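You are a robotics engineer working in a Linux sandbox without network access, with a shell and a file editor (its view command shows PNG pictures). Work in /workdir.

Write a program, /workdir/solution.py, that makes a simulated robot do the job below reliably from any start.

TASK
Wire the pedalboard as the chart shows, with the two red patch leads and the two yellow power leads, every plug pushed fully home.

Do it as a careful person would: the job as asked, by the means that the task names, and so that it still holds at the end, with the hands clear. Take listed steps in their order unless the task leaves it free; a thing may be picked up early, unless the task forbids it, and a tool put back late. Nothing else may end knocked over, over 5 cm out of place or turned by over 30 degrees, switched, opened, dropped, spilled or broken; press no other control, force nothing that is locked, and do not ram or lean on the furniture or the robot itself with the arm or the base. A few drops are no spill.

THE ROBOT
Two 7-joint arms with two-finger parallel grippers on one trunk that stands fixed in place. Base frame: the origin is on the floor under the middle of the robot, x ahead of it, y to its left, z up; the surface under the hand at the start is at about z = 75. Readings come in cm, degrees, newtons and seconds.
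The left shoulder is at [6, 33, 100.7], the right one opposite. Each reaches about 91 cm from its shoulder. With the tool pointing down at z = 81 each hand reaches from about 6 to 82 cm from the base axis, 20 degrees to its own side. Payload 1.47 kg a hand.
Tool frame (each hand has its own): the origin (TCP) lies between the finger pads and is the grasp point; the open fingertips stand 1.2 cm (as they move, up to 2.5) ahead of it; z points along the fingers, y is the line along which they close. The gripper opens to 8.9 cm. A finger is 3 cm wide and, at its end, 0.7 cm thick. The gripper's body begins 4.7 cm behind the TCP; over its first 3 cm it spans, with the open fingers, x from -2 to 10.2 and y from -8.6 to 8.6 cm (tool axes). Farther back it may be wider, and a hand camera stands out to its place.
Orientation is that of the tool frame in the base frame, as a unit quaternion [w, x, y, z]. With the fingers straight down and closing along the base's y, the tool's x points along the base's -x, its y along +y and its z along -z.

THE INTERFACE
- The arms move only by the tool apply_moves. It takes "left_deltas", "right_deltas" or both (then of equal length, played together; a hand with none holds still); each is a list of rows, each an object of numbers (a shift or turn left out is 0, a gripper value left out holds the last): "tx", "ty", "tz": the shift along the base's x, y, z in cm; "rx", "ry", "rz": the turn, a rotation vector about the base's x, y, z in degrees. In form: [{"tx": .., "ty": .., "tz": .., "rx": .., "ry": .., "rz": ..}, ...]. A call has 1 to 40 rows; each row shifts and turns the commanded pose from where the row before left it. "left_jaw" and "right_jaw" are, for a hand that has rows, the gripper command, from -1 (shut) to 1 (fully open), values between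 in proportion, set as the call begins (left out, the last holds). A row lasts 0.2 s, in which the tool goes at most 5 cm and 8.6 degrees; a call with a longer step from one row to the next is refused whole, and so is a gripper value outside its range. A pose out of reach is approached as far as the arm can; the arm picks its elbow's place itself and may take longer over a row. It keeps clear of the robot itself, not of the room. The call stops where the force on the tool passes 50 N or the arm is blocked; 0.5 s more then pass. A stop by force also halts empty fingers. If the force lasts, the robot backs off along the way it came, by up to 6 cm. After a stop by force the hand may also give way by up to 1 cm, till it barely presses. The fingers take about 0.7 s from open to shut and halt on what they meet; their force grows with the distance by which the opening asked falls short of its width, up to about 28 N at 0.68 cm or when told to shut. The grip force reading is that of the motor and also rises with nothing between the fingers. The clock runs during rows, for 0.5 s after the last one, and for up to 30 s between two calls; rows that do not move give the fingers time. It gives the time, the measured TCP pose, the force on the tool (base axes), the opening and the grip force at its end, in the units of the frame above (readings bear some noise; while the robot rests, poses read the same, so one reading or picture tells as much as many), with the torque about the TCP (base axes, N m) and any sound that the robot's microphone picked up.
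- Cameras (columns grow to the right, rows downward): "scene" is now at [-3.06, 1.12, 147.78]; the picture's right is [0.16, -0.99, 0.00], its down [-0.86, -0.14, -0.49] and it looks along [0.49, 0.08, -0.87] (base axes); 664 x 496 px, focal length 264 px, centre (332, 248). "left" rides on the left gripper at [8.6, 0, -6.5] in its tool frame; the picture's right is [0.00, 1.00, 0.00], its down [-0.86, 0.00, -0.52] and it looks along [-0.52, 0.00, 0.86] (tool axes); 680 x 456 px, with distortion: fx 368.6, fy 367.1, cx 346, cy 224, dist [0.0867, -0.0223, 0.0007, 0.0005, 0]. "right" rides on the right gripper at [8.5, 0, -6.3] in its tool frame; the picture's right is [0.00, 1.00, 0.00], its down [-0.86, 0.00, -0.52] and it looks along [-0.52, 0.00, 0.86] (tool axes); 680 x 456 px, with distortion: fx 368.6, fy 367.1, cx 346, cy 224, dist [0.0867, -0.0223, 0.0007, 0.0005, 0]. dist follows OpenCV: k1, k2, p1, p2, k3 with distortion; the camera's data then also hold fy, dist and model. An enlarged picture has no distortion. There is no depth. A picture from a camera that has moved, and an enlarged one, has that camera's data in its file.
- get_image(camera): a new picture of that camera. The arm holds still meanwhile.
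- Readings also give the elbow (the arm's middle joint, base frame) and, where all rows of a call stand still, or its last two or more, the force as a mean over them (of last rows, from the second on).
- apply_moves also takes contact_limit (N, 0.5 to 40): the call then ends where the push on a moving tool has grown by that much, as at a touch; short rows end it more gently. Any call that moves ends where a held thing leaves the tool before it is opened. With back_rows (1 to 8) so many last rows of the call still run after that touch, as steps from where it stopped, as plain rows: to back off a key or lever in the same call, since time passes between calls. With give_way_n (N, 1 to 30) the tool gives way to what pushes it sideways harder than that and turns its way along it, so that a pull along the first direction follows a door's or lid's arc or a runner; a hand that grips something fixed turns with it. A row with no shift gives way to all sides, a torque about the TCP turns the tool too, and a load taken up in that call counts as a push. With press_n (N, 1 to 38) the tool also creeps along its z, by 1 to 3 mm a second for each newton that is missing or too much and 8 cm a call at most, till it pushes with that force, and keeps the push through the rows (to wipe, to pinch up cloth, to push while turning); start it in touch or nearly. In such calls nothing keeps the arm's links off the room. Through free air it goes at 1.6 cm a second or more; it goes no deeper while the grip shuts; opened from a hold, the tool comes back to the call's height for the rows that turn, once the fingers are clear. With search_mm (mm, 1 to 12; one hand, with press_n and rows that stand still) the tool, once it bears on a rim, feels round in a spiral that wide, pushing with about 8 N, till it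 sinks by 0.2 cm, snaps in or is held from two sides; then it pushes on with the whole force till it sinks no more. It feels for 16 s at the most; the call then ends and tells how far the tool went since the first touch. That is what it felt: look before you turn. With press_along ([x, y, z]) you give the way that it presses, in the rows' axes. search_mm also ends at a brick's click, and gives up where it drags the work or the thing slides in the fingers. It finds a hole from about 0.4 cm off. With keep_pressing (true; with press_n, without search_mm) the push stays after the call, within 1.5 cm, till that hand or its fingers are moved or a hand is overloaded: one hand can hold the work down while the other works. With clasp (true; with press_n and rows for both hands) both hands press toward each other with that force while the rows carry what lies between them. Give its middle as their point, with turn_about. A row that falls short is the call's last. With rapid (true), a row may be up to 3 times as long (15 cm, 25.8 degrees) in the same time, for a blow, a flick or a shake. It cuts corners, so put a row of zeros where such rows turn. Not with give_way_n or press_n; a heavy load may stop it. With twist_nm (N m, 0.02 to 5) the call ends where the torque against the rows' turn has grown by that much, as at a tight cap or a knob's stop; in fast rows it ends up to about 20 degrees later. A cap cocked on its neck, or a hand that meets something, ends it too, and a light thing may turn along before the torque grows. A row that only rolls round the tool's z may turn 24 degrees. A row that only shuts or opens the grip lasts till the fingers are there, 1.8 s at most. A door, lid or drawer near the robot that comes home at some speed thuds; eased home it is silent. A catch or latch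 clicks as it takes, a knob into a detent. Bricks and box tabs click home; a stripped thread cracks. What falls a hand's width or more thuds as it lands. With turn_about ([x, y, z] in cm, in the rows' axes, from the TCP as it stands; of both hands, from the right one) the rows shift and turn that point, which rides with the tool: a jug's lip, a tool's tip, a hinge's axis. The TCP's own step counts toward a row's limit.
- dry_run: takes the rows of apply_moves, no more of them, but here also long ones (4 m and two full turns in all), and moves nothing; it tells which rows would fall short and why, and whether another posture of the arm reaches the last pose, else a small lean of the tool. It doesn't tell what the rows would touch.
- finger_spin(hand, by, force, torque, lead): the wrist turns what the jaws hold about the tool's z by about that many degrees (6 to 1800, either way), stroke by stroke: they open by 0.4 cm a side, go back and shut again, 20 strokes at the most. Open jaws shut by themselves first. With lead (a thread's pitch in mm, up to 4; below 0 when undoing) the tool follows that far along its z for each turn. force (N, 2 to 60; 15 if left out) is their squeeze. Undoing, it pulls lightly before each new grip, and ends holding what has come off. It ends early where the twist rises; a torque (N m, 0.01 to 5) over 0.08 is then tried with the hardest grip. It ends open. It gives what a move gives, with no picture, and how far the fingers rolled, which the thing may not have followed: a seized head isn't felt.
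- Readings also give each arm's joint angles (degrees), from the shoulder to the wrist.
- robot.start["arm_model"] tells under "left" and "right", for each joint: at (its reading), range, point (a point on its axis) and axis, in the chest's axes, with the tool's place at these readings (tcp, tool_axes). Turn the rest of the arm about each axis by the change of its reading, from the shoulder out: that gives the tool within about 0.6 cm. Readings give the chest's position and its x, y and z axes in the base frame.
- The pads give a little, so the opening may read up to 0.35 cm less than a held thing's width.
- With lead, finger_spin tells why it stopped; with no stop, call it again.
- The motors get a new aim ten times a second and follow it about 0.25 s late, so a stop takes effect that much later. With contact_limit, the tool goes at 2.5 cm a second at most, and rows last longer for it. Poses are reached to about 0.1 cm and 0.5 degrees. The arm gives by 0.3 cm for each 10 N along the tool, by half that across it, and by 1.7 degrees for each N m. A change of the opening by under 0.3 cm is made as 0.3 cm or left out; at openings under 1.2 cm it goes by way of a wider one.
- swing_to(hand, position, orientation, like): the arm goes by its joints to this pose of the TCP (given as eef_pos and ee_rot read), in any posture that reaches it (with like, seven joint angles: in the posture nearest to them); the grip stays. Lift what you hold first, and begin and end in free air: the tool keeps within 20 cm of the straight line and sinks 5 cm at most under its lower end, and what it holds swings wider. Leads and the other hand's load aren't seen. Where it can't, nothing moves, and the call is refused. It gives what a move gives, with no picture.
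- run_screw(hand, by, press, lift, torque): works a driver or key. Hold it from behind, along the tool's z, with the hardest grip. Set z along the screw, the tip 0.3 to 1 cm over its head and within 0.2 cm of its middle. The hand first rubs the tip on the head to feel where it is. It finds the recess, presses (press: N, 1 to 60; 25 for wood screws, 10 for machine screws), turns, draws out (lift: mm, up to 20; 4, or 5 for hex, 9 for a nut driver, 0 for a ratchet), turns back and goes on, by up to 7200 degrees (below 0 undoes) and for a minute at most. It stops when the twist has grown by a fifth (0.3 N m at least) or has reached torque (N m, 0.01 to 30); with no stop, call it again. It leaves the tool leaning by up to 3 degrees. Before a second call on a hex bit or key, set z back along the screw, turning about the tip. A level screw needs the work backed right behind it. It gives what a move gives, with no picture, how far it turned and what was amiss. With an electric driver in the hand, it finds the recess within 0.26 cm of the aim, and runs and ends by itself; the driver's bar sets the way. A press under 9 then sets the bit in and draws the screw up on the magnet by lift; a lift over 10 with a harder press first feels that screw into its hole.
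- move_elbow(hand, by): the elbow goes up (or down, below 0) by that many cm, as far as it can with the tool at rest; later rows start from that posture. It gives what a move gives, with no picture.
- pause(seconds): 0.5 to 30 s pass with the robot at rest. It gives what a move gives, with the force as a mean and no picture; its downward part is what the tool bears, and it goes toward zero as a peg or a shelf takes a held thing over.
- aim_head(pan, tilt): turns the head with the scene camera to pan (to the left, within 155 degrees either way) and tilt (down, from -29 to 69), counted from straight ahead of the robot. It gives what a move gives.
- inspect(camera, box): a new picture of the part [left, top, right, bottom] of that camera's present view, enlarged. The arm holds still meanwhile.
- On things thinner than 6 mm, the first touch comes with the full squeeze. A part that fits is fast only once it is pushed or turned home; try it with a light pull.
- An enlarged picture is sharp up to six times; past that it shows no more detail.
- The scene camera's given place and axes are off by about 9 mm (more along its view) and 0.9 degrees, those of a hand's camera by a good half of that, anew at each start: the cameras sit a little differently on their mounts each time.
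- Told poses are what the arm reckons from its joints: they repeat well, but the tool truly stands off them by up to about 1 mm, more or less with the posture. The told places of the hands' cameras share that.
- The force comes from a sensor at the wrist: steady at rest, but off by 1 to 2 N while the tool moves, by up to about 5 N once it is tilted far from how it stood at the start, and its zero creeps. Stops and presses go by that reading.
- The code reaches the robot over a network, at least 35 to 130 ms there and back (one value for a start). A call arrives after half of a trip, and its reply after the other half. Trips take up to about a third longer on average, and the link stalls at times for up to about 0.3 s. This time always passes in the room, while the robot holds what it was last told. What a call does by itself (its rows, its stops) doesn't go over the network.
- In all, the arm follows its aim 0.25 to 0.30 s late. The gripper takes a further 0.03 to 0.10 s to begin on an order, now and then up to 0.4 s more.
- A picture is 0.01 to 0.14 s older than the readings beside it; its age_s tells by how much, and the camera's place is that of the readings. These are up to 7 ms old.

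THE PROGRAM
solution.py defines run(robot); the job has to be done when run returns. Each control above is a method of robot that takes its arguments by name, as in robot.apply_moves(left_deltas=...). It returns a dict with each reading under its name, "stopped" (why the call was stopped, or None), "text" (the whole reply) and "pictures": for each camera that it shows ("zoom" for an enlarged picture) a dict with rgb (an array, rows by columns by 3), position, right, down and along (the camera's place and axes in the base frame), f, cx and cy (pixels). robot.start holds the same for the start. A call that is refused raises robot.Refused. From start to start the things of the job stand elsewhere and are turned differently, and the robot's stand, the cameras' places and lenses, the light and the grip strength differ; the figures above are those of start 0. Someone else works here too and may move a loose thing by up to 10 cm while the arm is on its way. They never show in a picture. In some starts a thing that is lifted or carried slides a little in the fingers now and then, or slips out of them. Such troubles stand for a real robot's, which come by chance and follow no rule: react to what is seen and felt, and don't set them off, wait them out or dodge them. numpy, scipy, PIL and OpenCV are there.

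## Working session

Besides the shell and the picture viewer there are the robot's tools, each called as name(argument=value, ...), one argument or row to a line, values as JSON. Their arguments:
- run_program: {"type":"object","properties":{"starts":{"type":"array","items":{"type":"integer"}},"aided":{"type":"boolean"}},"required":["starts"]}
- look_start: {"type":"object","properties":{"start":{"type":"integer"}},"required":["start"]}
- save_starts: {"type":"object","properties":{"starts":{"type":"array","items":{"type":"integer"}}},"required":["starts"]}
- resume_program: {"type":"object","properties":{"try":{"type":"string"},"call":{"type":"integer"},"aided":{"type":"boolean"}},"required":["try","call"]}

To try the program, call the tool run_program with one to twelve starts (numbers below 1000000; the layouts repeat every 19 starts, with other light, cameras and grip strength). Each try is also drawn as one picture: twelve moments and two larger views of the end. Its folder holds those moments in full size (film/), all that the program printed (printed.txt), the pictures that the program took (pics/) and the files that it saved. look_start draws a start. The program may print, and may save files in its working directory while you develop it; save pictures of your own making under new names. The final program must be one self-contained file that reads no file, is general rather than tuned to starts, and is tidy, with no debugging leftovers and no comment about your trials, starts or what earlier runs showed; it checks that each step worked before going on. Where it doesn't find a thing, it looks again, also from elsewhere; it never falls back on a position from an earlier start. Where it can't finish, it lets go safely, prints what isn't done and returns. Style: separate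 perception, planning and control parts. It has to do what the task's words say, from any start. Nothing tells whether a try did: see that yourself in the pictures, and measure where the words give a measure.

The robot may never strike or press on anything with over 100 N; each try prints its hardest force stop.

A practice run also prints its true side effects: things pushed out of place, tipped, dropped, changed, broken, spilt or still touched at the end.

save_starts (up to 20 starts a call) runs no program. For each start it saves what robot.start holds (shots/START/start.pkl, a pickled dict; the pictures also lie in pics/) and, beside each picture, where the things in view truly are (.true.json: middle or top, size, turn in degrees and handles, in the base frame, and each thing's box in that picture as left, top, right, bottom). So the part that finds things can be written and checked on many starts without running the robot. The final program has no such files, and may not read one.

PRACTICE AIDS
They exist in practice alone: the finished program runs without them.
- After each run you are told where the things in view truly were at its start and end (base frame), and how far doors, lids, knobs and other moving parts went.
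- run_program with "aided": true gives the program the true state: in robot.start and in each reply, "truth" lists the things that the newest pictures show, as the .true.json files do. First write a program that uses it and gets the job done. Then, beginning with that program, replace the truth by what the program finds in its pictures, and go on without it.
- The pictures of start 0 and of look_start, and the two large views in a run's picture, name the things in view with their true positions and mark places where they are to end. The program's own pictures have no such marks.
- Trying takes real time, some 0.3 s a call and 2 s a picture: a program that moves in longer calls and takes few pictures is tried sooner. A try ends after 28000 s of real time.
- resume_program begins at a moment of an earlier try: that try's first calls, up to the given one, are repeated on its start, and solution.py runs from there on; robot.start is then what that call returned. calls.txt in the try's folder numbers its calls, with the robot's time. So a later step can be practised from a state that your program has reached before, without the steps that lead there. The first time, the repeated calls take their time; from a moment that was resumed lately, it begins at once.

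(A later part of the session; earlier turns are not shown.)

View /workdir/w/t.png

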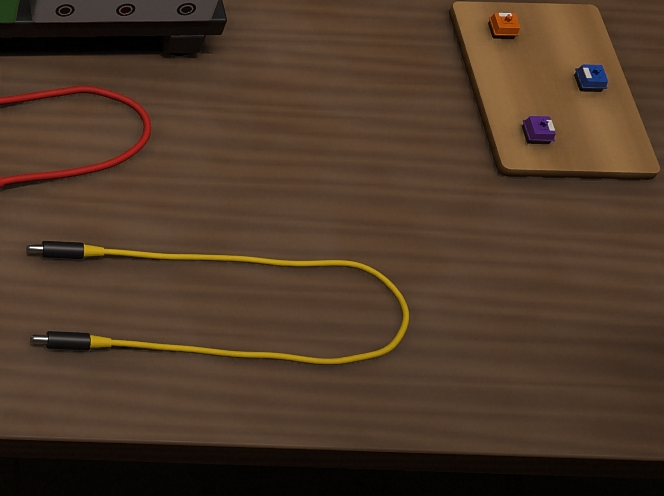

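```bash
cd /workdir; wc -l src/*.py; cat build.sh; ls runs | tail -5; cat w/debug.py
```

```text
  231 src/a_geometry.py
  170 src/b_board.py
   60 src/c_chart.py
  349 src/d_leads.py
  676 src/e_plan.py
  528 src/f_control.py
 2014 total
#!/bin/bash
cd /workdir; cat src/[a-f]_*.py > solution.py
[ "$1" = final ] || cat w/debug.py >> solution.py
python3 -m py_compile solution.py && wc -l solution.py
022_start168
023_start164
024_start162
025_start164
026_start162


# ---------------- practice-only logging ----------------
import pickle as _pk, time as _time
np.set_printoptions(precision=2, suppress=True, linewidth=220)
_log = open("log.txt", "w"); _S = {"n": 0, "h": 0, "t0": _time.time()}
def L(*a): print(*a, file=_log, flush=True)
def _enc(p):
    p = dict(p); p["rgb"] = cv2.imencode(".png", p["rgb"])[1]; return p
def _wrap(owner, name, after=None, before=None):
    f = getattr(owner, name) if owner else globals()[name]
    def g(*a, **k):
        if before: before(*a, **k)
        r = f(*a, **k)
        if after: after(r, *a, **k)
        return r
    setattr(owner, name, g) if owner else globals().__setitem__(name, g)
def _loc(p): return _S["job"].eyes.board.local(p)
def _pl(p): return p.socket or "(%.1f,%.1f,%d)" % (*_loc(p.neck)[:2], wrap(yaw_of(p.axis) - _S["job"].eyes.board.yaw))
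def _survey(s, views, board, known):
    _S["n"] += 1; _S["survey"] = s
    t = s.table; im = np.zeros(t.points.shape, np.float32); best = np.zeros(t.points.shape[:2])
    for v in views:
        m = v.margin(t.points); c = v.sample(t.points); c *= 95 / max(np.median(c[m > 0]), 60); im[m > best] = c[m > best]; best = np.maximum(best, m)
    im = np.ascontiguousarray(np.clip(im, 0, 255).astype(np.uint8)[:, ::-1])
    def px(P):
        c = t.cells(P); return np.stack([im.shape[1] - 1 - c[..., 1], c[..., 0]], -1).round().astype(np.int32)
    for k, l in enumerate(s.leads):
        col = [(0, 255, 255), (255, 255, 255), (0, 120, 255), (255, 0, 255), (0, 255, 0), (0, 0, 0)][k % 6]
        for q in px(l.cable)[::2]: cv2.circle(im, tuple(map(int, q)), 1, col, -1)
        for p in l.plugs: cv2.line(im, tuple(map(int, px(p.neck))), tuple(map(int, px(p.tip))), col, 1)
    cv2.putText(im, "%d" % _S["n"], (5, 30), 0, 1, (255, 255, 255), 2)
    cv2.imwrite("sv%02d.jpg" % _S["n"], im[:, :, ::-1])
    _pk.dump(dict(pics=[_enc(v.picture) for v in views], mount=_S["job"].eyes.mounts[_S["cam"]], board=(board.x, board.y, board.table, board.yaw),
                  known=[[(p.kind.colour, p.neck, p.axis, p.socket) for p in l.plugs] for l in known], truth=_S.get("truth")), open("sv%02d.pkl" % _S["n"], "wb"))
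    L("SURVEY" if _S["cam"] == "scene" else "HANDVIEW", _S["n"], "call", _S["calls"], "t", _S["job"].arms.reading["t"], "board %.2f %.2f %.2f" % (board.x, board.y, board.yaw), [l.kind.colour[0] + ":" + "-".join(map(_pl, l.plugs)) for l in s.leads],
      {k: v if v is None else round(float(v), 2) for k, v in s.proud.items()})
_wrap(None, "survey_table", _survey)
def _uv(p): return "(%.1f,%.1f)" % tuple(_loc(p)[:2])
def _gr(g): return (_pl(g.plug) if g.plug else "hook" + _uv(g.pose.position)) + ("^" if 2.8 < g.pose.position[2] - _S["job"].eyes.board.table < 4 else "") + " %s %d/%.1f" % (g.hand, g.pose.yaw, g.opening)
def _step(self, survey, st):
    L("STEP", st.grasp.lead.kind.colour[0], _gr(st.grasp), "->", "+".join(st.sockets.values()) if st.sockets else "", _uv(st.way[-1].position) if st.way and len(st.sockets or "ab") == 2 else "",
      "@" + _uv(st.spot) if st.spot is not None else "", "RESEAT" if not st.way else "via " + _uv(st.way[-2].position) + ("LOW" if len(st.way) > 4 else "") + ("" if st.sockets else " TOW %d" % (st.way[-1].yaw - st.way[0].yaw)) if len(st.sockets or "ab") == 2 else "", "c%.1f" % st.cost)
_wrap(Job, "carry_out", before=_step)
def _far(r, survey, spot, others):
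    a = _S["job"].arms; hand = list(_S["job"].hands.held)[0]; p = a.pose(hand).position
    L("  far", r[1] and _pl(r[1]), "spot", _uv(spot), "hand", _uv(p), r[1] and "trail %.1f" % gap(p, grip_point(r[1])), r[1] and ["%s c%.1f" % (_gr(g).split(" ", 1)[1], g.cost) for g in second_grasps(survey, *r, OTHER[hand], a.pose(hand))[:2]])
_wrap(None, "far_end", _far)
def _inhand(pose, e, T):
    T = [t for t in T or [] if t["name"].endswith("plug")]
    if not T: return None, ""
    w = pose.place(e); c = (w.tip + w.tail) / 2; best = min(T, key=lambda t: np.linalg.norm(c - t["centre"]))
    return best, "truth-prior %s tilt %s yaw %.0f" % ((np.array(best["centre"]) - c) @ pose.axes, best.get("tilt"), wrap(best["yaw"] + 90 - yaw_of(w.axis)))
def _held(r, view, offset, pose, e):
    _S["h"] += 1; eyes = _S["job"].eyes; best, tr = _inhand(pose, r[0], _S.get("truth")); b = eyes.board; hand = _S["hand"]
    L("  held", _S["h"], "s %.2f dtip" % r[1], (r[0].tip - e.tip)[::2] * [np.sign(e.axis[0]), -1], "pitch %.1f" % np.degrees(np.arcsin(-r[0].axis[2])), "off", offset.round(), "w", eyes.arms.width(hand), tr)
    _pk.dump(dict(hand=hand, side=_enc(view.picture), mounts=eyes.mounts, offset=offset, board=(b.x, b.y, b.table, b.yaw),
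                  pose=(pose.position, pose.yaw, pose.tilt, pose.lean), e=(e.kind.colour, e.neck, e.axis), truth=best), open("held%02d.pkl" % _S["h"], "wb"))
_wrap(None, "held_plug", _held)
def _close(r, view, board, plug): L("  close", r and _pl(r))
_wrap(None, "close_look", _close)
_wrap(Hands, "plug_in", before=lambda self, hand, socket: _S.__setitem__("hand", hand))
def _pre_push(self, hand, socket): _S["push"] = (hand, self.held[hand], socket, self.arms.force(hand), [])
def _post_push(r, self, hand, socket):
    tr = _S.pop("push")[-1]
    L("  push", socket, r, socket in self.snapped, "n", len(tr), "peak %.1f" % max(x[3] for x in tr), "end(u,v,h)", np.array(tr[-1][:3]), "|", " ".join("%.2f:%.0f/%.0f" % (-x[0], x[3], x[4]) for x in tr if x[3] > 2 or x[4] > 2))
_wrap(Hands, "push_home", _post_push, _pre_push)
def _post_pull(r, self, hand, socket):
    L("  pull", " ".join("%.2f:%.0f/%.0f" % (-x[0], x[3], x[4]) for x in _S.pop("push")[-1]))
_wrap(Hands, "unplug", _post_pull, _pre_push)
_wrap(Arms, "park", lambda r, self, hand: L("    park", hand, self.reading[hand + "_elbow"], self.reading[hand + "_joint angles"]))
class _Spy:
    def __init__(s, r): s.r = r; s.start = r.start; s.Refused = r.Refused; _S["calls"] = 0
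    def __getattr__(s, name):
        def call(**k):
            _S["calls"] += 1
            try: r = getattr(s.r, name)(**k)
            except s.Refused as e: L("  REFUSED", name, str(e)[:200]); raise
            if name == "swing_to": L("  swing", k["hand"])
            if r.get("truth") and r.get("pictures"): _S["truth"] = r["truth"]
            extra = [l for l in r["text"].split("\n") if not l.startswith(("t:", "left", "right", "chest", "head"))]
            if name == "dry_run":
                if "every row" not in r["text"]: L("  dry:", r["text"][:200].replace("\n", " "))
            elif name == "apply_moves":
                if extra and extra != ["heard: snap"]: L("  [%d]" % _S["calls"], extra)
                if "push" in _S:
                    hand, held, socket, f0, tr = _S["push"]; a = _S["job"].arms; a.reading = r; b = _S["job"].eyes.board
                    f = a.force(hand) - f0; tip = b.local(a.pose(hand).place(held).tip) - b.local(b.socket(socket)); pu = -f @ b.inward
                    tr.append((*tip, pu, np.linalg.norm(f + pu * b.inward)))
            return r
        return call
_wrap(Job, "put_down", before=lambda self, s, l, which: which and L("  PUTDOWN", which, [self.arms.width(h) for h in which]))
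_wrap(Hands, "let_go", before=lambda *a: ("push" in _S and L("  trace", " ".join("%.2f:%.0f/%.0f" % (-x[0], x[3], x[4]) for x in _S.pop("push")[-1]))))
_wrap(Job, "__init__", lambda r, self, robot: _S.__setitem__("job", self))
_wrap(Trouble, "__init__", before=lambda self, *a: L("  TROUBLE", _S["calls"], *a))
_wrap(Eyes, "calibrate", lambda r, self, *a: (L("CAL table %.2f" % self.board.table, *self.mounts.values()), _pk.dump(self.mounts, open("mounts.pkl", "wb"))))
_wrap(Eyes, "glance", before=lambda self, camera, known: _S.__setitem__("cam", camera))
_wrap(Eyes, "survey", before=lambda self, known: _S.__setitem__("cam", "scene"))
_run = run
def run(robot):
    _run(_Spy(robot)); L("END real %.0f s" % (_time.time() - _S["t0"]))
MOST_STEPS = 14
```

```bash
cd /workdir; cat src/f_control.py | sed -n 1,420p
```

```text
# ======================================================================================
# Control: the arms, the cameras and the steps of the job
# ======================================================================================

MOST_STEPS = 26           # the job takes six where nothing is in the way
BACK_OFF = 0.08           # by which fingertips rise off what they have touched


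class Trouble(Exception):
    """A step didn't go as planned; the job goes on from a fresh look at the table."""


class Arms:
    """Moves the two hands and keeps their last readings."""

    def __init__(self, robot):
        self.robot = robot
        self.reading = robot.start
        self.troubles = (Trouble, robot.Refused)

    def pose(self, hand):
        w, x, y, z = self.reading[f"{hand}_ee_rot"]
        turn = Rotation.from_quat([x, y, z, w]) * Rotation.from_euler("x", 180, degrees=True)
        yaw, lean, tilt = turn.as_euler("ZXY", degrees=True)
        return Pose(np.array(self.reading[f"{hand}_eef_pos"], float),
                    EASY_YAW[hand] + wrap(yaw - EASY_YAW[hand]), -tilt, lean)

    def force(self, hand):
        return np.array(self.reading[f"{hand}_contact_force"], float)

    def width(self, hand):
        return self.reading[f"{hand}_gripper_width"]

    def rows(self, ways, shift, turn):
        """Rows that take each hand through its poses, in step, each within `shift` and `turn`."""
        paths = np.array([[np.r_[pose.position, pose.yaw, pose.tilt, pose.lean]
                           for pose in (self.pose(hand), *way)] for hand, way in ways.items()])
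        legs = np.diff(paths, axis=1)
        counts = np.maximum(np.linalg.norm(legs[..., :3], axis=-1) / shift,
                            abs(legs[..., 3:]).sum(-1) / turn).max(0).astype(int) + 1
        rows = {}
        for hand, path in zip(ways, paths):
            stops = [np.linspace(a, b, n, endpoint=False) for a, b, n in zip(path, path[1:], counts)]
            poses = [Pose(stop[:3], *stop[3:]) for stop in np.concatenate(stops + [path[[-1, -1]]])]
            rows[hand] = [self.row(b.position - a.position,
                                   Rotation.from_matrix(b.axes @ a.axes.T).as_rotvec(degrees=True))
                          for a, b in zip(poses, poses[1:])]
        return rows

    @staticmethod
    def row(shift=(0, 0, 0), spin=(0, 0, 0)):
        return dict(zip(("tx", "ty", "tz", "rx", "ry", "rz"), map(float, np.r_[shift, spin])))

    def play(self, rows, **options):
        """Run each hand's rows; a stop on the way is trouble."""
        for first in range(0, max(map(len, rows.values())), 40):
            self.reading = self.robot.apply_moves(
                **{f"{hand}_deltas": each[first:first + 40] for hand, each in rows.items()},
                **options)
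            if self.reading["stopped"]:
                raise Trouble(self.reading["stopped"])

    def move(self, hand, *poses, speed=20.0, **options):
        self.play(self.rows({hand: poses}, speed / 5, 8.0), **options)

    def nudge(self, hand, shift):
        self.play({hand: [self.row(shift)]})

    def settle(self, hand, pose, **options):
        """Go to a pose and work off what the arm falls short of it."""
        for _ in range(4):
            self.move(hand, pose, speed=10.0, **options)
            now = self.pose(hand)
            miss = np.linalg.norm(now.position - pose.position)
            if miss < 0.07 and abs(now.yaw - pose.yaw) < 0.7:
                return
        if miss > 0.3:
            raise Trouble(f"{hand} hand doesn't reach its place")

    def carry(self, ways):
        """Move slowly, stopping at a tug, and check that the fingers still hold what they held."""
        widths = {hand: self.width(hand) for hand in ways}
        self.play(self.rows(ways, 2.0, 8.0), contact_limit=8)
        if any(self.width(hand) < width - 0.3 for hand, width in widths.items()):
            raise Trouble("a hand has lost its hold")

    def search(self, hand, direction):
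        """Feel round for a hole with the tip of what the hand holds."""
        self.reading = self.robot.apply_moves(
            **{f"{hand}_deltas": [self.row()] * 2}, press_n=9, search_mm=8,
            press_along=[float(c) for c in direction])

    def set_fingers(self, hand, width):
        jaw = float(np.clip(2 * width / 8.9 - 1, -1, 1))
        self.play({hand: [self.row()] * 3}, **{f"{hand}_jaw": jaw})

    def reaches(self, hand, poses):
        rows = self.rows({hand: poses}, 20.0, 60.0)[hand]
        try:
            return "every row is in reach" in self.robot.dry_run(**{f"{hand}_deltas": rows})["text"]
        except self.robot.Refused:
            return False

    def park(self, hand):
        """Take an empty hand up and out of the head's view, the arm always in the same posture."""
        now = self.pose(hand)
        if np.linalg.norm(now.position - PARKED[hand].position) > 1:
            self.move(hand, now.at_height(max(now.position[2], TABLE_Z + 18)), PARKED[hand])
        if abs(np.subtract(self.reading[f"{hand}_joint angles"], PARKED_JOINTS)).max() > 36:
            self.reading = self.robot.swing_to(
                hand=hand, position=list(self.reading[f"{hand}_eef_pos"]),
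                orientation=list(self.reading[f"{hand}_ee_rot"]), like=PARKED_JOINTS)


class Eyes:
    """Takes the pictures and keeps what they have shown of the board and the cameras' mounts."""

    def __init__(self, arms):
        self.arms, self.robot = arms, arms.robot
        self.mounts = {camera: NO_MOUNT for camera in HANDS + ("scene",)}
        self.head = self.board = None

    def look(self, camera):
        picture = self.robot.get_image(camera=camera)["pictures"][camera]
        if camera == "scene":
            self.head = picture
        return View(picture, self.mounts[camera])

    def lens(self, camera):
        """The geometry of a camera where it stands now."""
        if camera == "scene":
            return View(self.head, self.mounts[camera])
        pose = self.arms.pose(camera)
        right, down, along = CAMERA_AXES @ pose.axes.T
        return View(dict(self.robot.start["pictures"][camera], right=right, down=down, along=along,
                         position=pose.position + pose.axes @ CAMERA), self.mounts[camera])

    def zoom(self, camera, points):
        """An enlarged view of the part of a camera's picture that holds the points."""
        reply = self.robot.inspect(camera=camera, box=self.lens(camera).box(points))
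        return View(reply["pictures"]["zoom"], self.mounts[camera])

    def zoom_on(self, camera, u_range, v_range, h_range):
        return self.zoom(camera, self.board.at(*np.meshgrid(u_range, v_range, h_range)))

    def front_views(self):
        return [self.zoom_on("scene", (-7, 9), v_range, (4, 8)) for v_range in ((-28, 4), (-4, 28))]

    def table_views(self, camera):
        return [self.zoom_on(camera, (-1, 30), (v - 15, v + 15), (0, 6)) for v in (0, 24, -24)]

    def seek_board(self):
        """The board's rough pose; the head turns where the board isn't in view."""
        for aim in (None, None, (0, 55), (25, 55), (-25, 55), (0, 42), (0, 66)):
            if aim:
                self.arms.reading = self.robot.aim_head(pan=aim[0], tilt=aim[1])
            board = find_board(self.look("scene"))
            if board:
                return board
        raise Trouble("the pedalboard isn't in view")

    def read_chart(self):
        for u_range, v_range in (((-36, -20), (-30, 30)), ((-46, -12), (-42, 42))):
            links = read_chart(self.zoom_on("scene", u_range, v_range, (2, 27)).rgb)
            if links:
                return links
        raise Trouble("the chart can't be read")

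    def picture_sockets(self):
        """Pictures of the sockets by each camera, those of the hands from many sides."""
        pictures = {"scene": [view.picture for view in self.front_views()]}
        self.board = fit_sockets(pictures["scene"], self.board, NO_MOUNT, (3, 3, 0, 3),
                                 (0, 0, 1.5, 0, 0, 1), (7, 0.6)).board
        for hand in HANDS:
            pictures[hand] = []
            for number in range(6):
                self.arms.move(hand, calibration_pose(self.board, hand, number))
                pictures[hand].append(self.look(hand).picture)
                if number == 0:
                    self.board = first_fit(pictures[hand][0], self.board)
            self.arms.park(hand)
        pictures["scene"] += [view.picture for view in self.front_views()]
        return pictures

    def calibrate(self, pictures, table):
        rig = fit_rig(pictures, replace(self.board, table=table))
        if not rig:
            raise Trouble("the cameras don't agree on the sockets")
        self.board, self.mounts = rig

    def track_board(self, views, slacks=(0.6,)):
        """Bring the board's pose up to date; False where too few sockets show near their places."""
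        fit = fit_sockets([view.picture for view in views], self.board, self.mounts["scene"],
                          (0.3, 0.3, 0, 0.5), np.zeros(6), slacks)
        if fit.support >= 2 and fit.board.moved_from(self.board) > 0.06:
            self.board = fit.board
        return fit.support >= 2

    def survey(self, known):
        """Survey the table from the head, and follow the board however far it has gone."""
        views = self.table_views("scene")
        if not self.track_board(views):
            self.board = replace(self.seek_board(), table=self.board.table)
            views = self.table_views("scene")
            if not self.track_board(views, (1.0, 0.6)) and not self.track_board(views, (4, 0.6)):
                raise Trouble("the sockets aren't in view")
        return survey_table(views, self.board, known)

    def glance(self, camera, known):
        """Survey the table with any camera, the board taken to stand where it stood."""
        return survey_table(self.table_views(camera), self.board, known)

    def held_plug(self, hand, expected, socket):
        """How a plug lies in the fingers before its socket, as the other hand's camera sees it."""
        pose, board = self.arms.pose(hand), self.board
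        plug, hole = pose.place(expected), board.socket(socket)
        around = [plug.tip + plug.axis, plug.at(-2.4), plug.neck + UP, plug.neck - UP,
                  hole + UP + board.inward, hole - UP - board.inward]
        view = self.zoom(OTHER[hand], np.array(around))
        pixel = find_sockets(view, board, 0.5).get(socket)
        if pixel is None:
            if not self.track_board(self.front_views()):
                raise Trouble("the board isn't where it was seen")
            pixel = view.project(hole)
        seen, strength = held_plug(view, pixel - view.project(hole), pose, expected)
        return seen if strength > 0.25 else expected


class Hands:
    """Takes plugs, puts them into sockets and lets them go."""

    def __init__(self, arms, eyes):
        self.arms, self.eyes = arms, eyes
        self.held = {}           # for each hand at work, its plug in the tool's frame, or None
        self.snapped = set()     # the sockets whose plugs snapped home or had a second push
        self.missed = []         # the plugs that a close look didn't show

    def holds(self, hand):
        plug = self.held.get(hand)
        return plug is not None and self.arms.width(hand) > 1.4 * plug.kind.radius

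    def come_down(self, hand, pose, slack):
        """Lower open fingers to a pose; a touch within `slack` above it will do as well."""
        arms = self.arms
        arms.move(hand, pose.shifted(7.0 * UP))
        arms.settle(hand, pose.shifted(2.0 * UP), contact_limit=8)
        try:
            arms.move(hand, pose, speed=0.8, contact_limit=6)
        except Trouble:
            if arms.pose(hand).position[2] > pose.position[2] + slack:
                raise
            arms.move(hand, arms.pose(hand).shifted(BACK_OFF * UP))

    def feel_table(self, hand, pose):
        """The table's height, by a touch of the fingertips at about that pose."""
        self.held[hand] = None
        try:
            self.arms.set_fingers(hand, 2.4)
            self.come_down(hand, pose.shifted(-0.8 * UP), 1.6)
            return self.arms.pose(hand).position[2] - FINGER_REACH - BACK_OFF
        finally:
            self.let_go(hand)

    def look_closely(self, hand, plug):
        """A plug as the hand above it sees it. Missed a second time, it counts as hidden."""
        seen = close_look(self.eyes.look(hand), self.eyes.board, plug)
        if not seen and not any(same_plug(plug, old) for old in self.missed):
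            self.missed.append(plug)
            raise Trouble("the plug isn't where it was seen")
        return seen or plug

    def take(self, grasp):
        """Shut the fingers on a plug, or stand them in a lead's bend."""
        arms, hand, plug, pose = self.arms, grasp.hand, grasp.plug, grasp.pose
        self.held[hand] = None
        arms.set_fingers(hand, grasp.opening)
        arms.move(hand, hover_pose(self.eyes.board, pose))
        if not plug:
            return self.come_down(hand, pose, 0.15)
        if not plug.socket:
            plug = self.look_closely(hand, plug)
            pose = Pose(pose.position + (grip_point(plug) - grip_point(grasp.plug)) * [1, 1, 0],
                        pose.yaw + wrap(yaw_of(plug.axis) - yaw_of(grasp.plug.axis)))
        overlap = plug.neck[2] - pose.position[2] + FINGER_REACH
        self.come_down(hand, pose, max(0.15, overlap - 0.15))
        pose = arms.pose(hand)
        arms.set_fingers(hand, 0.0)
        if abs(arms.width(hand) - 2 * plug.kind.radius) > 0.15:
            raise Trouble(f"the fingers shut to {arms.width(hand)} cm")
        self.held[hand] = plug_in_hand(plug, pose)

    def depth(self, hand, socket):
        """How far the tip of the held plug is inside a socket."""
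        board, plug = self.eyes.board, self.arms.pose(hand).place(self.held[hand])
        return (plug.tip - board.socket(socket)) @ board.inward

    def push_home(self, hand, socket):
        """Feed a plug in, giving way to side loads; False where it doesn't get in."""
        arms, plug, inward = self.arms, self.held[hand], self.eyes.board.inward
        deepest = min(plug.kind.shaft + 0.5, abs(plug.tip[0]) - FINGER_HALF_WIDTH - 0.05)
        self.snapped.discard(socket)
        arms.play({hand: [arms.row()] * 2})
        zero, searched = arms.force(hand), False
        for _ in range(50):
            load, depth = arms.force(hand) - zero, self.depth(hand, socket)
            push = -load @ inward
            if "snap" in arms.reading["text"]:
                self.snapped.add(socket)
            if socket in self.snapped or push > 24 or depth > deepest:
                break
            if push > 7 and depth < 0.3:
                if searched:
                    break
                searched = True
                arms.search(hand, inward)
                continue
            feed = 0.15 if push > 12 or (push > 3 and depth < 0.4) else 0.3
            arms.nudge(hand, feed * inward + 0.04 * (load + push * inward))
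        arms.nudge(hand, 0.04 * (arms.force(hand) - zero))
        return socket in self.snapped or (depth > 0.6 * plug.kind.shaft and push < 24)

    def unplug(self, hand, socket):
        """Draw a plug out of its socket, giving up where the board follows it."""
        arms, inward = self.arms, self.eyes.board.inward
        zero = arms.force(hand)
        self.snapped.discard(socket)
        for _ in range(30):
            load, depth = arms.force(hand) - zero, self.depth(hand, socket)
            pull = load @ inward
            if depth < -0.5:
                break
            if pull > 28 or (pull > 9 and depth < SOCKETS[socket][1].shaft - 1.2):
                arms.nudge(hand, 0.06 * load)
                raise Trouble(f"the plug doesn't come out of {socket}")
            arms.nudge(hand, -0.3 * inward + 0.04 * (load - pull * inward))
        arms.carry({hand: [arms.pose(hand).shifted(-(STAND_OFF + depth) * inward)]})

    def bring(self, hand, socket):
        """Carry a plug to its socket; the other hand keeps up if it holds the lead too."""
        arms, board = self.arms, self.eyes.board
        goals = {hand: aimed_pose(board, hand, self.held[hand], socket)}
        if self.holds(OTHER[hand]):
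            goals[OTHER[hand]] = watching_pose(board, OTHER[hand], socket)
        arms.carry({each: way_between(board, arms.pose(each), goal)
                    for each, goal in goals.items()})

    def plug_in(self, hand, socket):
        """From before a socket: see how the plug lies in the fingers, aim it and push it home."""
        arms, eyes = self.arms, self.eyes
        if OTHER[hand] not in self.held:
            with suppress(Trouble):
                arms.move(OTHER[hand], watching_pose(eyes.board, OTHER[hand], socket))
        for _ in range(3):
            plug = self.held[hand] = eyes.held_plug(hand, self.held[hand], socket)
            free_length = abs(plug.tip[0]) - FINGER_HALF_WIDTH
            if abs(plug.axis[2]) > 0.4 or free_length < 0.7 * plug.kind.shaft:
                raise Trouble("the plug has slid too far in the fingers")
            arms.settle(hand, aimed_pose(eyes.board, hand, plug, socket, 0.6), contact_limit=6)
            if self.push_home(hand, socket):
                return
            arms.move(hand, aimed_pose(eyes.board, hand, plug, socket), speed=4.0)
        raise Trouble(f"the plug doesn't go into {socket}")

    def let_go(self, hand):
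        """Open the fingers, draw them up gently, out of the cables, and park the hand."""
        arms = self.arms
        del self.held[hand]
        for opening, rise in ((max(arms.width(hand), 1.0) + 1.0, 3.5), (4.5, 6.0)):
            with suppress(*arms.troubles):
                arms.set_fingers(hand, opening)
                pose = arms.pose(hand)
                arms.move(hand, pose.shifted(-rise * pose.axes[:, 2]), contact_limit=8)
        with suppress(*arms.troubles):
            arms.park(hand)


class Job:
    """Surveys the table, picks the next step and carries it out, till the wiring is done."""

    def __init__(self, robot):
        self.arms = Arms(robot)
        self.eyes = Eyes(self.arms)
        self.hands = Hands(self.arms, self.eyes)
        self.troubles = self.arms.troubles
        self.links = None
        self.known = []          # the leads as last seen or handled
        self.taken = []          # the steps so far

    def prepare(self):
        """Read the chart, and measure the board, the table and the cameras' mounts."""
        eyes = self.eyes
        self.park()
        eyes.board = eyes.seek_board()
        links = eyes.read_chart()
        pictures = eyes.picture_sockets()
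        eyes.calibrate(pictures, TABLE_Z)
        eyes.calibrate(pictures, self.hands.feel_table(*touching_pose(eyes.glance("scene", []))))
        self.links = links

    def park(self):
        for hand in sorted(HANDS, key=lambda hand: -self.arms.pose(hand).position[2]):
            with suppress(*self.troubles):
                self.arms.park(hand)

    def feasible(self, grasp, way=()):
        poses = [hover_pose(self.eyes.board, grasp.pose), grasp.pose, *way]
        return self.arms.reaches(grasp.hand, poses)

    def take_both_ends(self, step, others):
        """Have the free hand take the far plug of a lead that the other one has drawn out.

        Where that plug can't be taken, the lead is drawn on. One that isn't seen is taken to
        hang over the table's edge.
        """
        arms, hands, first, spot, tried = self.arms, self.hands, step.grasp, step.spot, []
        for patience in (5, 7, 9, 12, 15, 20):
            survey, pose = self.eyes.glance("scene", others), arms.pose(first.hand)
            lead, plug = far_end(survey, spot, others)
            grasps = second_grasps(survey, lead, plug, OTHER[first.hand], pose) if plug else []
            second = next((g for g in grasps if g.cost < patience and self.feasible(g)), None)
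```

```bash
cd /workdir; sed -n 420,530p src/f_control.py
```

```text
            second = next((g for g in grasps if g.cost < patience and self.feasible(g)), None)
            if second:
                try:
                    return hands.take(second)
                except self.troubles:
                    hands.let_go(second.hand)
            else:
                far = plug or overboard(survey, spot)
                tried.append(far.neck)
                way, spot, _ = drawing_out(survey, lead, first, pose, far, tried)
                arms.carry({first.hand: way})

    def put_down(self, survey, lead, which):
        """Have these hands lay what they still hold on clear table, one after the other."""
        for hand in which:
            if self.arms.width(hand) > 0.08:
                with suppress(*self.troubles):
                    self.arms.carry({hand: resting_way(survey, lead, self.arms.pose(hand))})
            self.hands.let_go(hand)

    def wire(self, survey, step, wired):
        """Put a step's plugs into their sockets; each one that is in joins the lead `wired`."""
        hands, lead = self.hands, step.grasp.lead
        self.arms.carry({step.grasp.hand: step.way})
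        if len(step.sockets) == 2:
            with suppress(*self.troubles):
                self.take_both_ends(step, [other for other in self.known if other is not wired])
        for hand in HANDS * len(step.sockets):
            self.put_down(survey, lead, [each for each in hands.held if not hands.holds(each)])
            if hand in hands.held:
                with suppress(*self.troubles):
                    if len(step.sockets) == 2:
                        hands.bring(hand, step.sockets[hand])
                    hands.plug_in(hand, step.sockets[hand])
                    wired.plugs.append(plug_in_socket(self.eyes.board, step.sockets[hand]))
                    hands.let_go(hand)

    def carry_out(self, survey, step):
        hands, grasp, lead = self.hands, step.grasp, step.grasp.lead
        hands.take(grasp)
        if not step.sockets:
            self.arms.carry({grasp.hand: step.way})
        elif not step.way:
            hands.push_home(grasp.hand, grasp.socket)
            hands.snapped.add(grasp.socket)
        else:
            if grasp.socket:
                hands.unplug(grasp.hand, grasp.socket)
            ends = [plug for plug in lead.plugs if plug.socket and plug is not grasp.plug]
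            wired = Lead(lead.kind, ends, None)
            self.known = [other for other in self.known if other is not lead] + [wired]
            try:
                self.wire(survey, step, wired)
            finally:
                self.put_down(survey, lead, list(hands.held))

    def unseated(self, survey):
        """The sockets whose plugs stand out, or neither snapped nor show that they are home."""
        return [name for name, by in survey.proud.items()
                if (by is not None and by > 0.35)
                or (name not in self.hands.snapped and (by is None or by > 0.15))]

    def look_round(self):
        """Survey the table from the head and, while plugs are missing, from the hands too."""
        survey = self.eyes.survey(self.known)
        for hand in HANDS:
            if survey.missing:
                with suppress(*self.troubles):
                    self.arms.move(hand, overview_pose(survey.board, hand))
                    survey = min(survey, self.eyes.glance(hand, self.known),
                                 key=lambda each: each.missing)
                self.park()
        self.known = survey.leads
        return survey

    def advance(self, survey):
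        """Take the best step that the arms can make; False where there is none."""
        steps = next_steps(survey, self.links, self.unseated(survey), self.taken)
        step = next((step for step in steps[:40] if self.feasible(step.grasp, step.way)), None)
        if step:
            self.taken.append(step)
            with suppress(*self.troubles):
                self.carry_out(survey, step)
            for hand in list(self.hands.held):
                self.hands.let_go(hand)
        return step is not None

    def work(self):
        """Do the job, and give what is left undone."""
        undone, idle = ["the board and its chart weren't made out"], 0
        while idle < 4:
            idle += 1
            with suppress(*self.troubles):
                if not self.links:
                    self.prepare()
                survey = self.look_round()
                undone = [f"no lead joins {a} and {b}" for a, b in open_links(survey, self.links)]
                undone += [f"the plug in {name} isn't fully home" for name in self.unseated(survey)]
                if not undone or len(self.taken) == MOST_STEPS:
                    break
                if self.advance(survey):
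                    idle = 0
            self.park()
        return undone


def run(robot):
    for item in Job(robot).work():
        print("Not done:", item)
```

```bash
cd /workdir; sed -n 1,345p src/e_plan.py
```

```text
# ======================================================================================
# Planning: which plug next, with which hand, and by which way
#
# The cables are springy and the plugs roll. A short red lead is wired one end after the other.
# A long yellow one would whip about, so it is drawn out and then held by both its plugs.
# ======================================================================================

SHOULDERS = {hand: np.array([6.0, 33.0 * SIDE[hand], 100.7]) for hand in HANDS}
EASY_YAW = {hand: -40.0 * SIDE[hand] for hand in HANDS}      # the middle of a wrist's range
PARKED = {hand: Pose(np.array([30.0, 48.0 * SIDE[hand], 108.0]), -70.0 * SIDE[hand])
          for hand in HANDS}
PARKED_JOINTS = [15.0, -47.0, -29.0, 130.0, -21.0, 92.0, -77.0]      # with the elbow drawn back
HOVER_HEIGHT = 13.5       # of the TCP: the fingertips pass over the knobs
CARRY_HEIGHT = 18.0       # of the TCP: a held lead's cable passes over the others
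LOW_TIPS = 0.1            # height of the fingertips in a grasp on the table
HIGH_TIPS = 0.45          # the same where they have to shut above a cable
STAND_OFF = 1.5           # between a plug's tip and its socket before it goes in
TRAIL = 28.0              # how far behind the carrying hand a long lead's far plug is dragged
SLACK = 3.4               # how far one plug of a lying lead moves before the other one follows

# Points on the hand, with the fingers nearly shut: toward the camera, across, above the tips.
HAND_POINTS = np.array(
    [(x, side * y, h)
     for h, depth, y in ((0, 1.5, 2.1), (3, 1.6, 3.3), (5, 2.0, 4.3), (7.2, 2.0, 4.7))
     for x in (-depth, 0, depth) for side in (-1, -0.5, 0, 0.5, 1)]
    + [(x, y, 7.4) for x in (4, 6, 8, 10.3) for y in (-2.6, 0, 2.6)])


@dataclass
class Grasp:
    """A hand's pose on a lead's plug or, without one, in its bend; and the fingers' opening.

    A grasp is `backward` where the plug's tip points away from the hand's camera.
    """
    lead: Lead
    plug: Plug
    hand: str
    pose: Pose
    opening: float
    backward: bool
    cost: float

    @property
    def socket(self):
        return self.plug and self.plug.socket


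@dataclass
class Step:
    """Take hold of a lead, carry it along `way`, and put each hand's plug into its socket.

    Without sockets the way ends on the table; without a way the plug is only pushed on in its
    socket. `spot` is where the way is to leave the lead's other plug.
    """
    grasp: Grasp
    way: list
    cost: float
    sockets: dict = None
    spot: np.ndarray = None


# ---- poses ----

def hover_pose(board, pose, height=HOVER_HEIGHT):
    return pose.at_height(board.table + height)


def grasp_pose(point, yaw, tips):
    """The pose with the fingers round a point and their tips at the level `tips`."""
    return Pose(np.r_[point[:2], tips + FINGER_REACH], yaw)


def grip_point(plug):
    return plug.at(plug.kind.barrel - GRIP_SETBACK)


def plug_in_hand(plug, pose):
    """A plug in the frame of the tool that has shut on it, centred between the pads."""
    neck, axis = (plug.neck - pose.position) @ pose.axes, plug.axis @ pose.axes
    return Plug(plug.kind, neck * [1, 0, 1], unit(axis * [1, 0, 1]))


def aimed_pose(board, hand, held, socket, distance=STAND_OFF):
    """The tool pose that points a held plug straight at a socket, its tip that far from it.

    At a far socket the hand leans toward its shoulder, which only rolls the plug.
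    """
    facing, hole = np.sign(held.axis[0]), board.socket(socket)
    yaw = EASY_YAW[hand] + wrap(board.yaw + 90 * (1 - facing) - EASY_YAW[hand])
    lean = -25.0 * facing * SIDE[hand] * ramp(gap(hole, SHOULDERS[hand]), 65, 75)
    pose = Pose(np.zeros(3), yaw, facing * np.degrees(np.arcsin(held.axis[2])), lean)
    return pose.shifted(hole - distance * board.inward - pose.place(held).tip)


def viewing_pose(target, yaw, tilt, distance):
    """The tool pose from which the hand's camera looks at a point from that distance."""
    axes = Pose(target, yaw, tilt).axes
    return Pose(target - axes @ (distance * CAMERA_AXES[2] + CAMERA), yaw, tilt)


def watching_pose(board, hand, socket):
    """The pose from which a hand sees a socket and the plug before it from the side."""
    side = SIDE[hand]
    pose = Pose(board.at(18.0, SOCKETS[socket][0] + 28.5 * side, SOCKET_HEIGHT + 19.0),
                board.yaw + 90 * side, -20.0)
    return pose.shifted(-pose.axes @ CAMERA)


def calibration_pose(board, hand, number):
    """One of six poses from which a hand's camera sees the sockets from different sides."""
    along, turn, tilt, distance = ((0, 0, -25, 30), (0, 0, -22, 19), (3, 45, -15, 20),
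                                   (3, -15, -15, 20), (-5, 0, -2, 24), (0, 25, -30, 24))[number]
    side = SIDE[hand]
    middle = np.clip(10 * side - board.y / 2, -16, 16)
    return viewing_pose(board.at(0, middle + along * side, SOCKET_HEIGHT),
                        board.yaw + (turn - 180) * side, tilt, distance)


def overview_pose(board, hand):
    """The pose from which a hand's camera sees the table before the board."""
    return viewing_pose(board.at(5.0, 11.0 * SIDE[hand]), board.yaw - 180 * SIDE[hand], 0.0, 48.0)


def way_between(board, start, goal):
    """Back from the board, up, across and down again."""
    back = start.shifted(-board.inward * max(0.0, 5.5 - board.local(start.position)[0]))
    return [back] + [hover_pose(board, pose, CARRY_HEIGHT) for pose in (back, goal)] + [goal]


# ---- what an arm can reach, and where the fingers have room ----

def reach_strain(hand, places):
    """How hard places are to reach with the fingers down: 0 at ease, 1 at about the limit."""
    distance = gap(places, SHOULDERS[hand])
    furthest = np.interp(places[..., 2], (85, 105, 120), (71, 64, 52))
    return np.maximum(np.maximum((distance - furthest + 14) / 14, (32 - distance) / 10), 0)


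def strain(hand, pose):
    """How awkward a pose is for an arm and its wrist, on the same scale."""
    below_wrist = pose.position - 25.0 * pose.axes[:, 2] * [1, 1, 0]
    return max(reach_strain(hand, below_wrist), (abs(pose.yaw - EASY_YAW[hand]) - 110) / 55)


def wrist_poses(point, yaw, tips):
    """The hands and poses in reach that lay the fingers along a line, also the other way round."""
    for hand, halves in itertools.product(HANDS, range(-2, 3)):
        pose = grasp_pose(point, wrap(yaw) + 180.0 * halves, tips)
        if strain(hand, pose) < 1.2:
            yield hand, pose, halves % 2 == 1


def board_clearance(survey, pose):
    """Least distance between a hand that stands on the table and the board with its plugs."""
    points = (pose.position - UP * FINGER_REACH + HAND_POINTS[:, :1] * heading(pose.yaw)
              + HAND_POINTS[:, 1:2] * heading(pose.yaw + 90) + HAND_POINTS[:, 2:] * UP)
    u, v, h = survey.board.local(points).T
    least = np.maximum(u - 0.3, abs(v) - BOARD_HALF_LENGTH).min()
    for name in survey.proud:
        place, kind = SOCKETS[name]
        outside = [u - kind.barrel - kind.boot, abs(v - place) - kind.radius,
                   h - SOCKET_HEIGHT - kind.radius]
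        least = min(least, np.max(outside, axis=0).min())
    return least


def lead_chain(lead):
    """Points along a whole lead, from tip to tip, with their radii."""
    kind = lead.kind
    along = np.arange(-kind.boot, kind.barrel + kind.shaft, 0.4)
    radii = np.where((along < 0) | (along > kind.barrel), kind.shaft_radius, kind.radius)
    ends = [np.c_[plug.at(along), radii] for plug in lead.plugs]
    cable = np.c_[lead.cable, np.full(len(lead.cable), kind.cable_radius)]
    return np.concatenate([end[::-1] for end in ends[:1]] + [cable] + ends[1:])


def clutter(survey, without=None, near=None, spare=0.0):
    """Points on all leads, with their radii; left out are a lead, or its part round a point.

    The height of a cable in the air isn't seen, so it counts twice along the line of sight.
    """
    parts, table = [np.zeros((0, 4))], survey.board.table
    for lead in survey.leads:
        chain = lead_chain(lead)
        if lead is without:
            if near is None:
                continue
            run = np.r_[0, np.cumsum(gap(chain[1:], chain[:-1]))]
            nearest = np.linalg.norm(chain[:, :3] - near, axis=1).argmin()
            chain = chain[abs(run - run[nearest]) > spare]
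        aloft = chain[(chain[:, 2] > table + 0.4) & (chain[:, 3] < 0.25)]
        higher = np.minimum(aloft[:, 2:3] + 3, table + SOCKET_HEIGHT)
        parts += [chain, np.c_[survey.view.onto(aloft[:, :3], higher), aloft[:, 3]]]
    return np.concatenate(parts)


def loose_plugs(survey, without):
    """The middles of the plugs that lie on the table, but for those of one lead."""
    return np.reshape([grip_point(plug) for lead in survey.leads if lead is not without
                       for plug in lead.plugs if not plug.socket], (-1, 3))


def nearest_gap(places, things):
    return np.min(gap(places[..., None, :], things), axis=-1, initial=9.0)


def finger_room(things, point, yaw, opening, tips):
    """Least distance between things and the patch that the fingers come down on and sweep."""
    things = things[things[:, 2] + things[:, 3] > tips]
    offsets = things[:, :3] - point
    along = abs(offsets @ heading(yaw)) - FINGER_HALF_WIDTH
    across = abs(offsets @ heading(yaw + 90)) - opening / 2 - FINGER_THICKNESS
    outside = np.hypot(np.maximum(along, 0), np.maximum(across, 0))
    return np.min(outside + np.minimum(np.maximum(along, across), 0) - things[:, 3], initial=5.0)


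def ground_cost(survey, things, places):
    """What it costs to have a plug lie at each of these places: 0 in the clear."""
    u, v, _ = np.moveaxis(survey.board.local(places), -1, 0)
    room, brink = nearest_gap(places, things), survey.table.look_up(survey.table.inland, places)
    return (8 * ramp(room, 5.0, 1.5) + ramp(room, 9.0, 5.0) + 8 * ramp(brink, 5.0, 2.0)
            + ramp(u, 13, 9) + 12 * ramp(u, 8, 4) + 12 * ramp(abs(v), 22, 30))


def open_ground(survey, things):
    """Places before the board, and the cost of having a plug at each."""
    places = survey.board.at(*(grid.ravel() for grid in np.mgrid[10:25.0, -26:26.0]))
    return places, ground_cost(survey, things, places)


# ---- grasps ----

def standing_grasps(survey, lead, plug, point, yaw, tips, opening, cost):
    """The grasps with the fingers at a place on the table that keep the hand off the board."""
    grasps = []
    for hand, pose, backward in wrist_poses(point, yaw, survey.board.table + tips):
        margin = board_clearance(survey, pose)
        if margin > 0.4:
            extra = 2 * ramp(margin, 1.5, 0.4) + 3 * strain(hand, pose) ** 2
            grasps.append(Grasp(lead, plug, hand, pose, opening, backward, cost + extra))
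    return grasps


def plug_grasps(survey, lead, plug):
    """The ways to take a plug by its barrel, on the table or in its socket.

    In a tight place a finger comes down close beside it, and may roll a neighbour aside a little.
    """
    kind, point, yaw = plug.kind, grip_point(plug), yaw_of(plug.axis)
    things = clutter(survey, lead, point, kind.shaft + GRIP_SETBACK + 0.5)
    things, fits = things[gap(things, point) < 5], []
    if plug.socket:
        tips, opening = SOCKET_HEIGHT - kind.radius - 0.2, 2 * kind.radius + 1.0
        room = finger_room(things, point, yaw, opening, survey.board.table + tips)
        return [Grasp(lead, plug, hand, pose, opening, backward,
                      6 * ramp(room, 0.3, -0.5) + 3 * strain(hand, pose) ** 2)
                for hand, pose, backward in wrist_poses(point, yaw, survey.board.table + tips)]
    for tips, left, right in itertools.product((LOW_TIPS, min(HIGH_TIPS, kind.radius - 0.11)),
                                               (0.7, 0.4, 0.15), (0.7, 0.4, 0.15)):
        middle = point + (left - right) / 2 * heading(yaw + 90)
        opening = 2 * kind.radius + left + right
        room = finger_room(things, middle, yaw, opening, survey.board.table + tips)
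        cost = (2 * ramp(room, 1.0, 0.2) + 6 * ramp(room, 0.2, -0.2) + 2 * (tips > LOW_TIPS)
                + ramp(np.array([left, right]), 0.7, 0.15) ** 2 @ (1.5, 1.5))
        fits += [(middle, yaw, tips, opening, cost)] * bool(room > -0.2)
    return fits and standing_grasps(survey, lead, plug, *min(fits, key=lambda fit: fit[-1]))


def middle_of(lead):
    """The point between a lead's plugs."""
    return np.mean([grip_point(plug) for plug in lead.plugs], axis=0)


def bend_of(lead):
    """The point of a lead's cable that lies furthest from its plugs."""
    return lead.cable[gap(lead.cable, middle_of(lead)).argmax()]


def hooks(survey, lead):
    """The ways to stand the shut fingers inside the bend of a lead that lies doubled."""
    bend, things = bend_of(lead), clutter(survey)
    if gap(lead.cable[[0, -1]], bend).min() < 0.25 * lead.kind.cable:
        return []
    yaw = yaw_of(bend - middle_of(lead))
    points = [bend - back * heading(yaw) + aside * heading(yaw + 90)
              for back in (2.8, 3.6, 4.4) for aside in (0, -0.7, 0.7)]
    costs = [8 * ramp(finger_room(things, point, yaw, 0.0, survey.board.table), 1.0, 0.0) ** 2
             for point in points]
    return standing_grasps(survey, lead, None, points[np.argmin(costs)], yaw, LOW_TIPS, 0.0,
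                           min(costs)) * bool(min(costs) < 8)


def start_pose(board, grasp):
    """Where a hand's way begins: on the table, or before the socket that it has drawn from."""
    way_out = bool(grasp.socket) * (STAND_OFF + grasp.lead.kind.shaft)
    return grasp.pose.shifted(-way_out * board.inward)


# ---- steps that wire a lead ----

def winding(lead, plug):
    """How far a lead turns in all, from its other end to this plug's tip (left is positive)."""
    path = np.r_[lead.cable_from(plug)[::-1], [plug.tip]]
    return wrap(np.diff(yaw_of(np.diff(path, axis=0)))).sum()


def aimings(survey, lead, plug, socket):
    """The grasps that can bring a plug before a socket, each with the pose there and a cost."""
    for grasp in plug_grasps(survey, lead, plug):
        aimed = aimed_pose(survey.board, grasp.hand, plug_in_hand(plug, grasp.pose), socket)
        effort = strain(grasp.hand, aimed.shifted(survey.board.inward * (STAND_OFF + 2)))
        if effort < 1.3:
            yield grasp, aimed, (grasp.cost + 3 * grasp.backward + 3 * effort ** 2
                                 + 0.1 * abs(aimed.lean) + gap(plug.neck, aimed.position) / 15)


def finishes(survey, lead, plug, socket):
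    """The ways to put in the loose plug of a lead whose other end is in."""
    for grasp, aimed, cost in aimings(survey, lead, plug, socket):
        twisted = abs(winding(lead, plug) + aimed.yaw - grasp.pose.yaw) > 360
        way = way_between(survey.board, grasp.pose, aimed)
        yield Step(grasp, way, cost + 3 * twisted, {grasp.hand: socket})


def landing_cost(survey, lead, socket, curl):
    """How bad the place is that a short lead's free plug swings to when the other one goes in.

    `curl` is the side to which the cable then bends away from the socket.
    """
    board, things, place = survey.board, clutter(survey, lead), SOCKETS[socket][0]
    rests = [board.at(12.4 + u, place + 13.6 * curl + v) for u in (-1, 0, 1) for v in (-1, 0, 1)]
    room = np.array([[finger_room(things, rest, board.yaw + 72 * curl, 2.4, board.table + tips)
                      for tips in (LOW_TIPS, HIGH_TIPS)] for rest in rests])
    return ramp(room, 0.4, -0.6).mean(0) @ (6, 12)


def layings(survey, lead, plug, socket, mate):
    """The ways to begin a short lead: hang it up, let its free plug down aside, and plug it in."""
    board, turning, costs = survey.board, winding(lead, plug), {}
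    for curl in (1, -1):
        crossed = curl * (SOCKETS[mate][0] - SOCKETS[socket][0]) < 0
        costs[curl] = (landing_cost(survey, lead, socket, curl) + 2.5 * crossed
                       + 12 * ramp(curl * turning, 0, -120))
    for (grasp, aimed, cost), curl in itertools.product(aimings(survey, lead, plug, socket), costs):
        spot = board.at(12.0, SOCKETS[socket][0] + 19 * curl)
```

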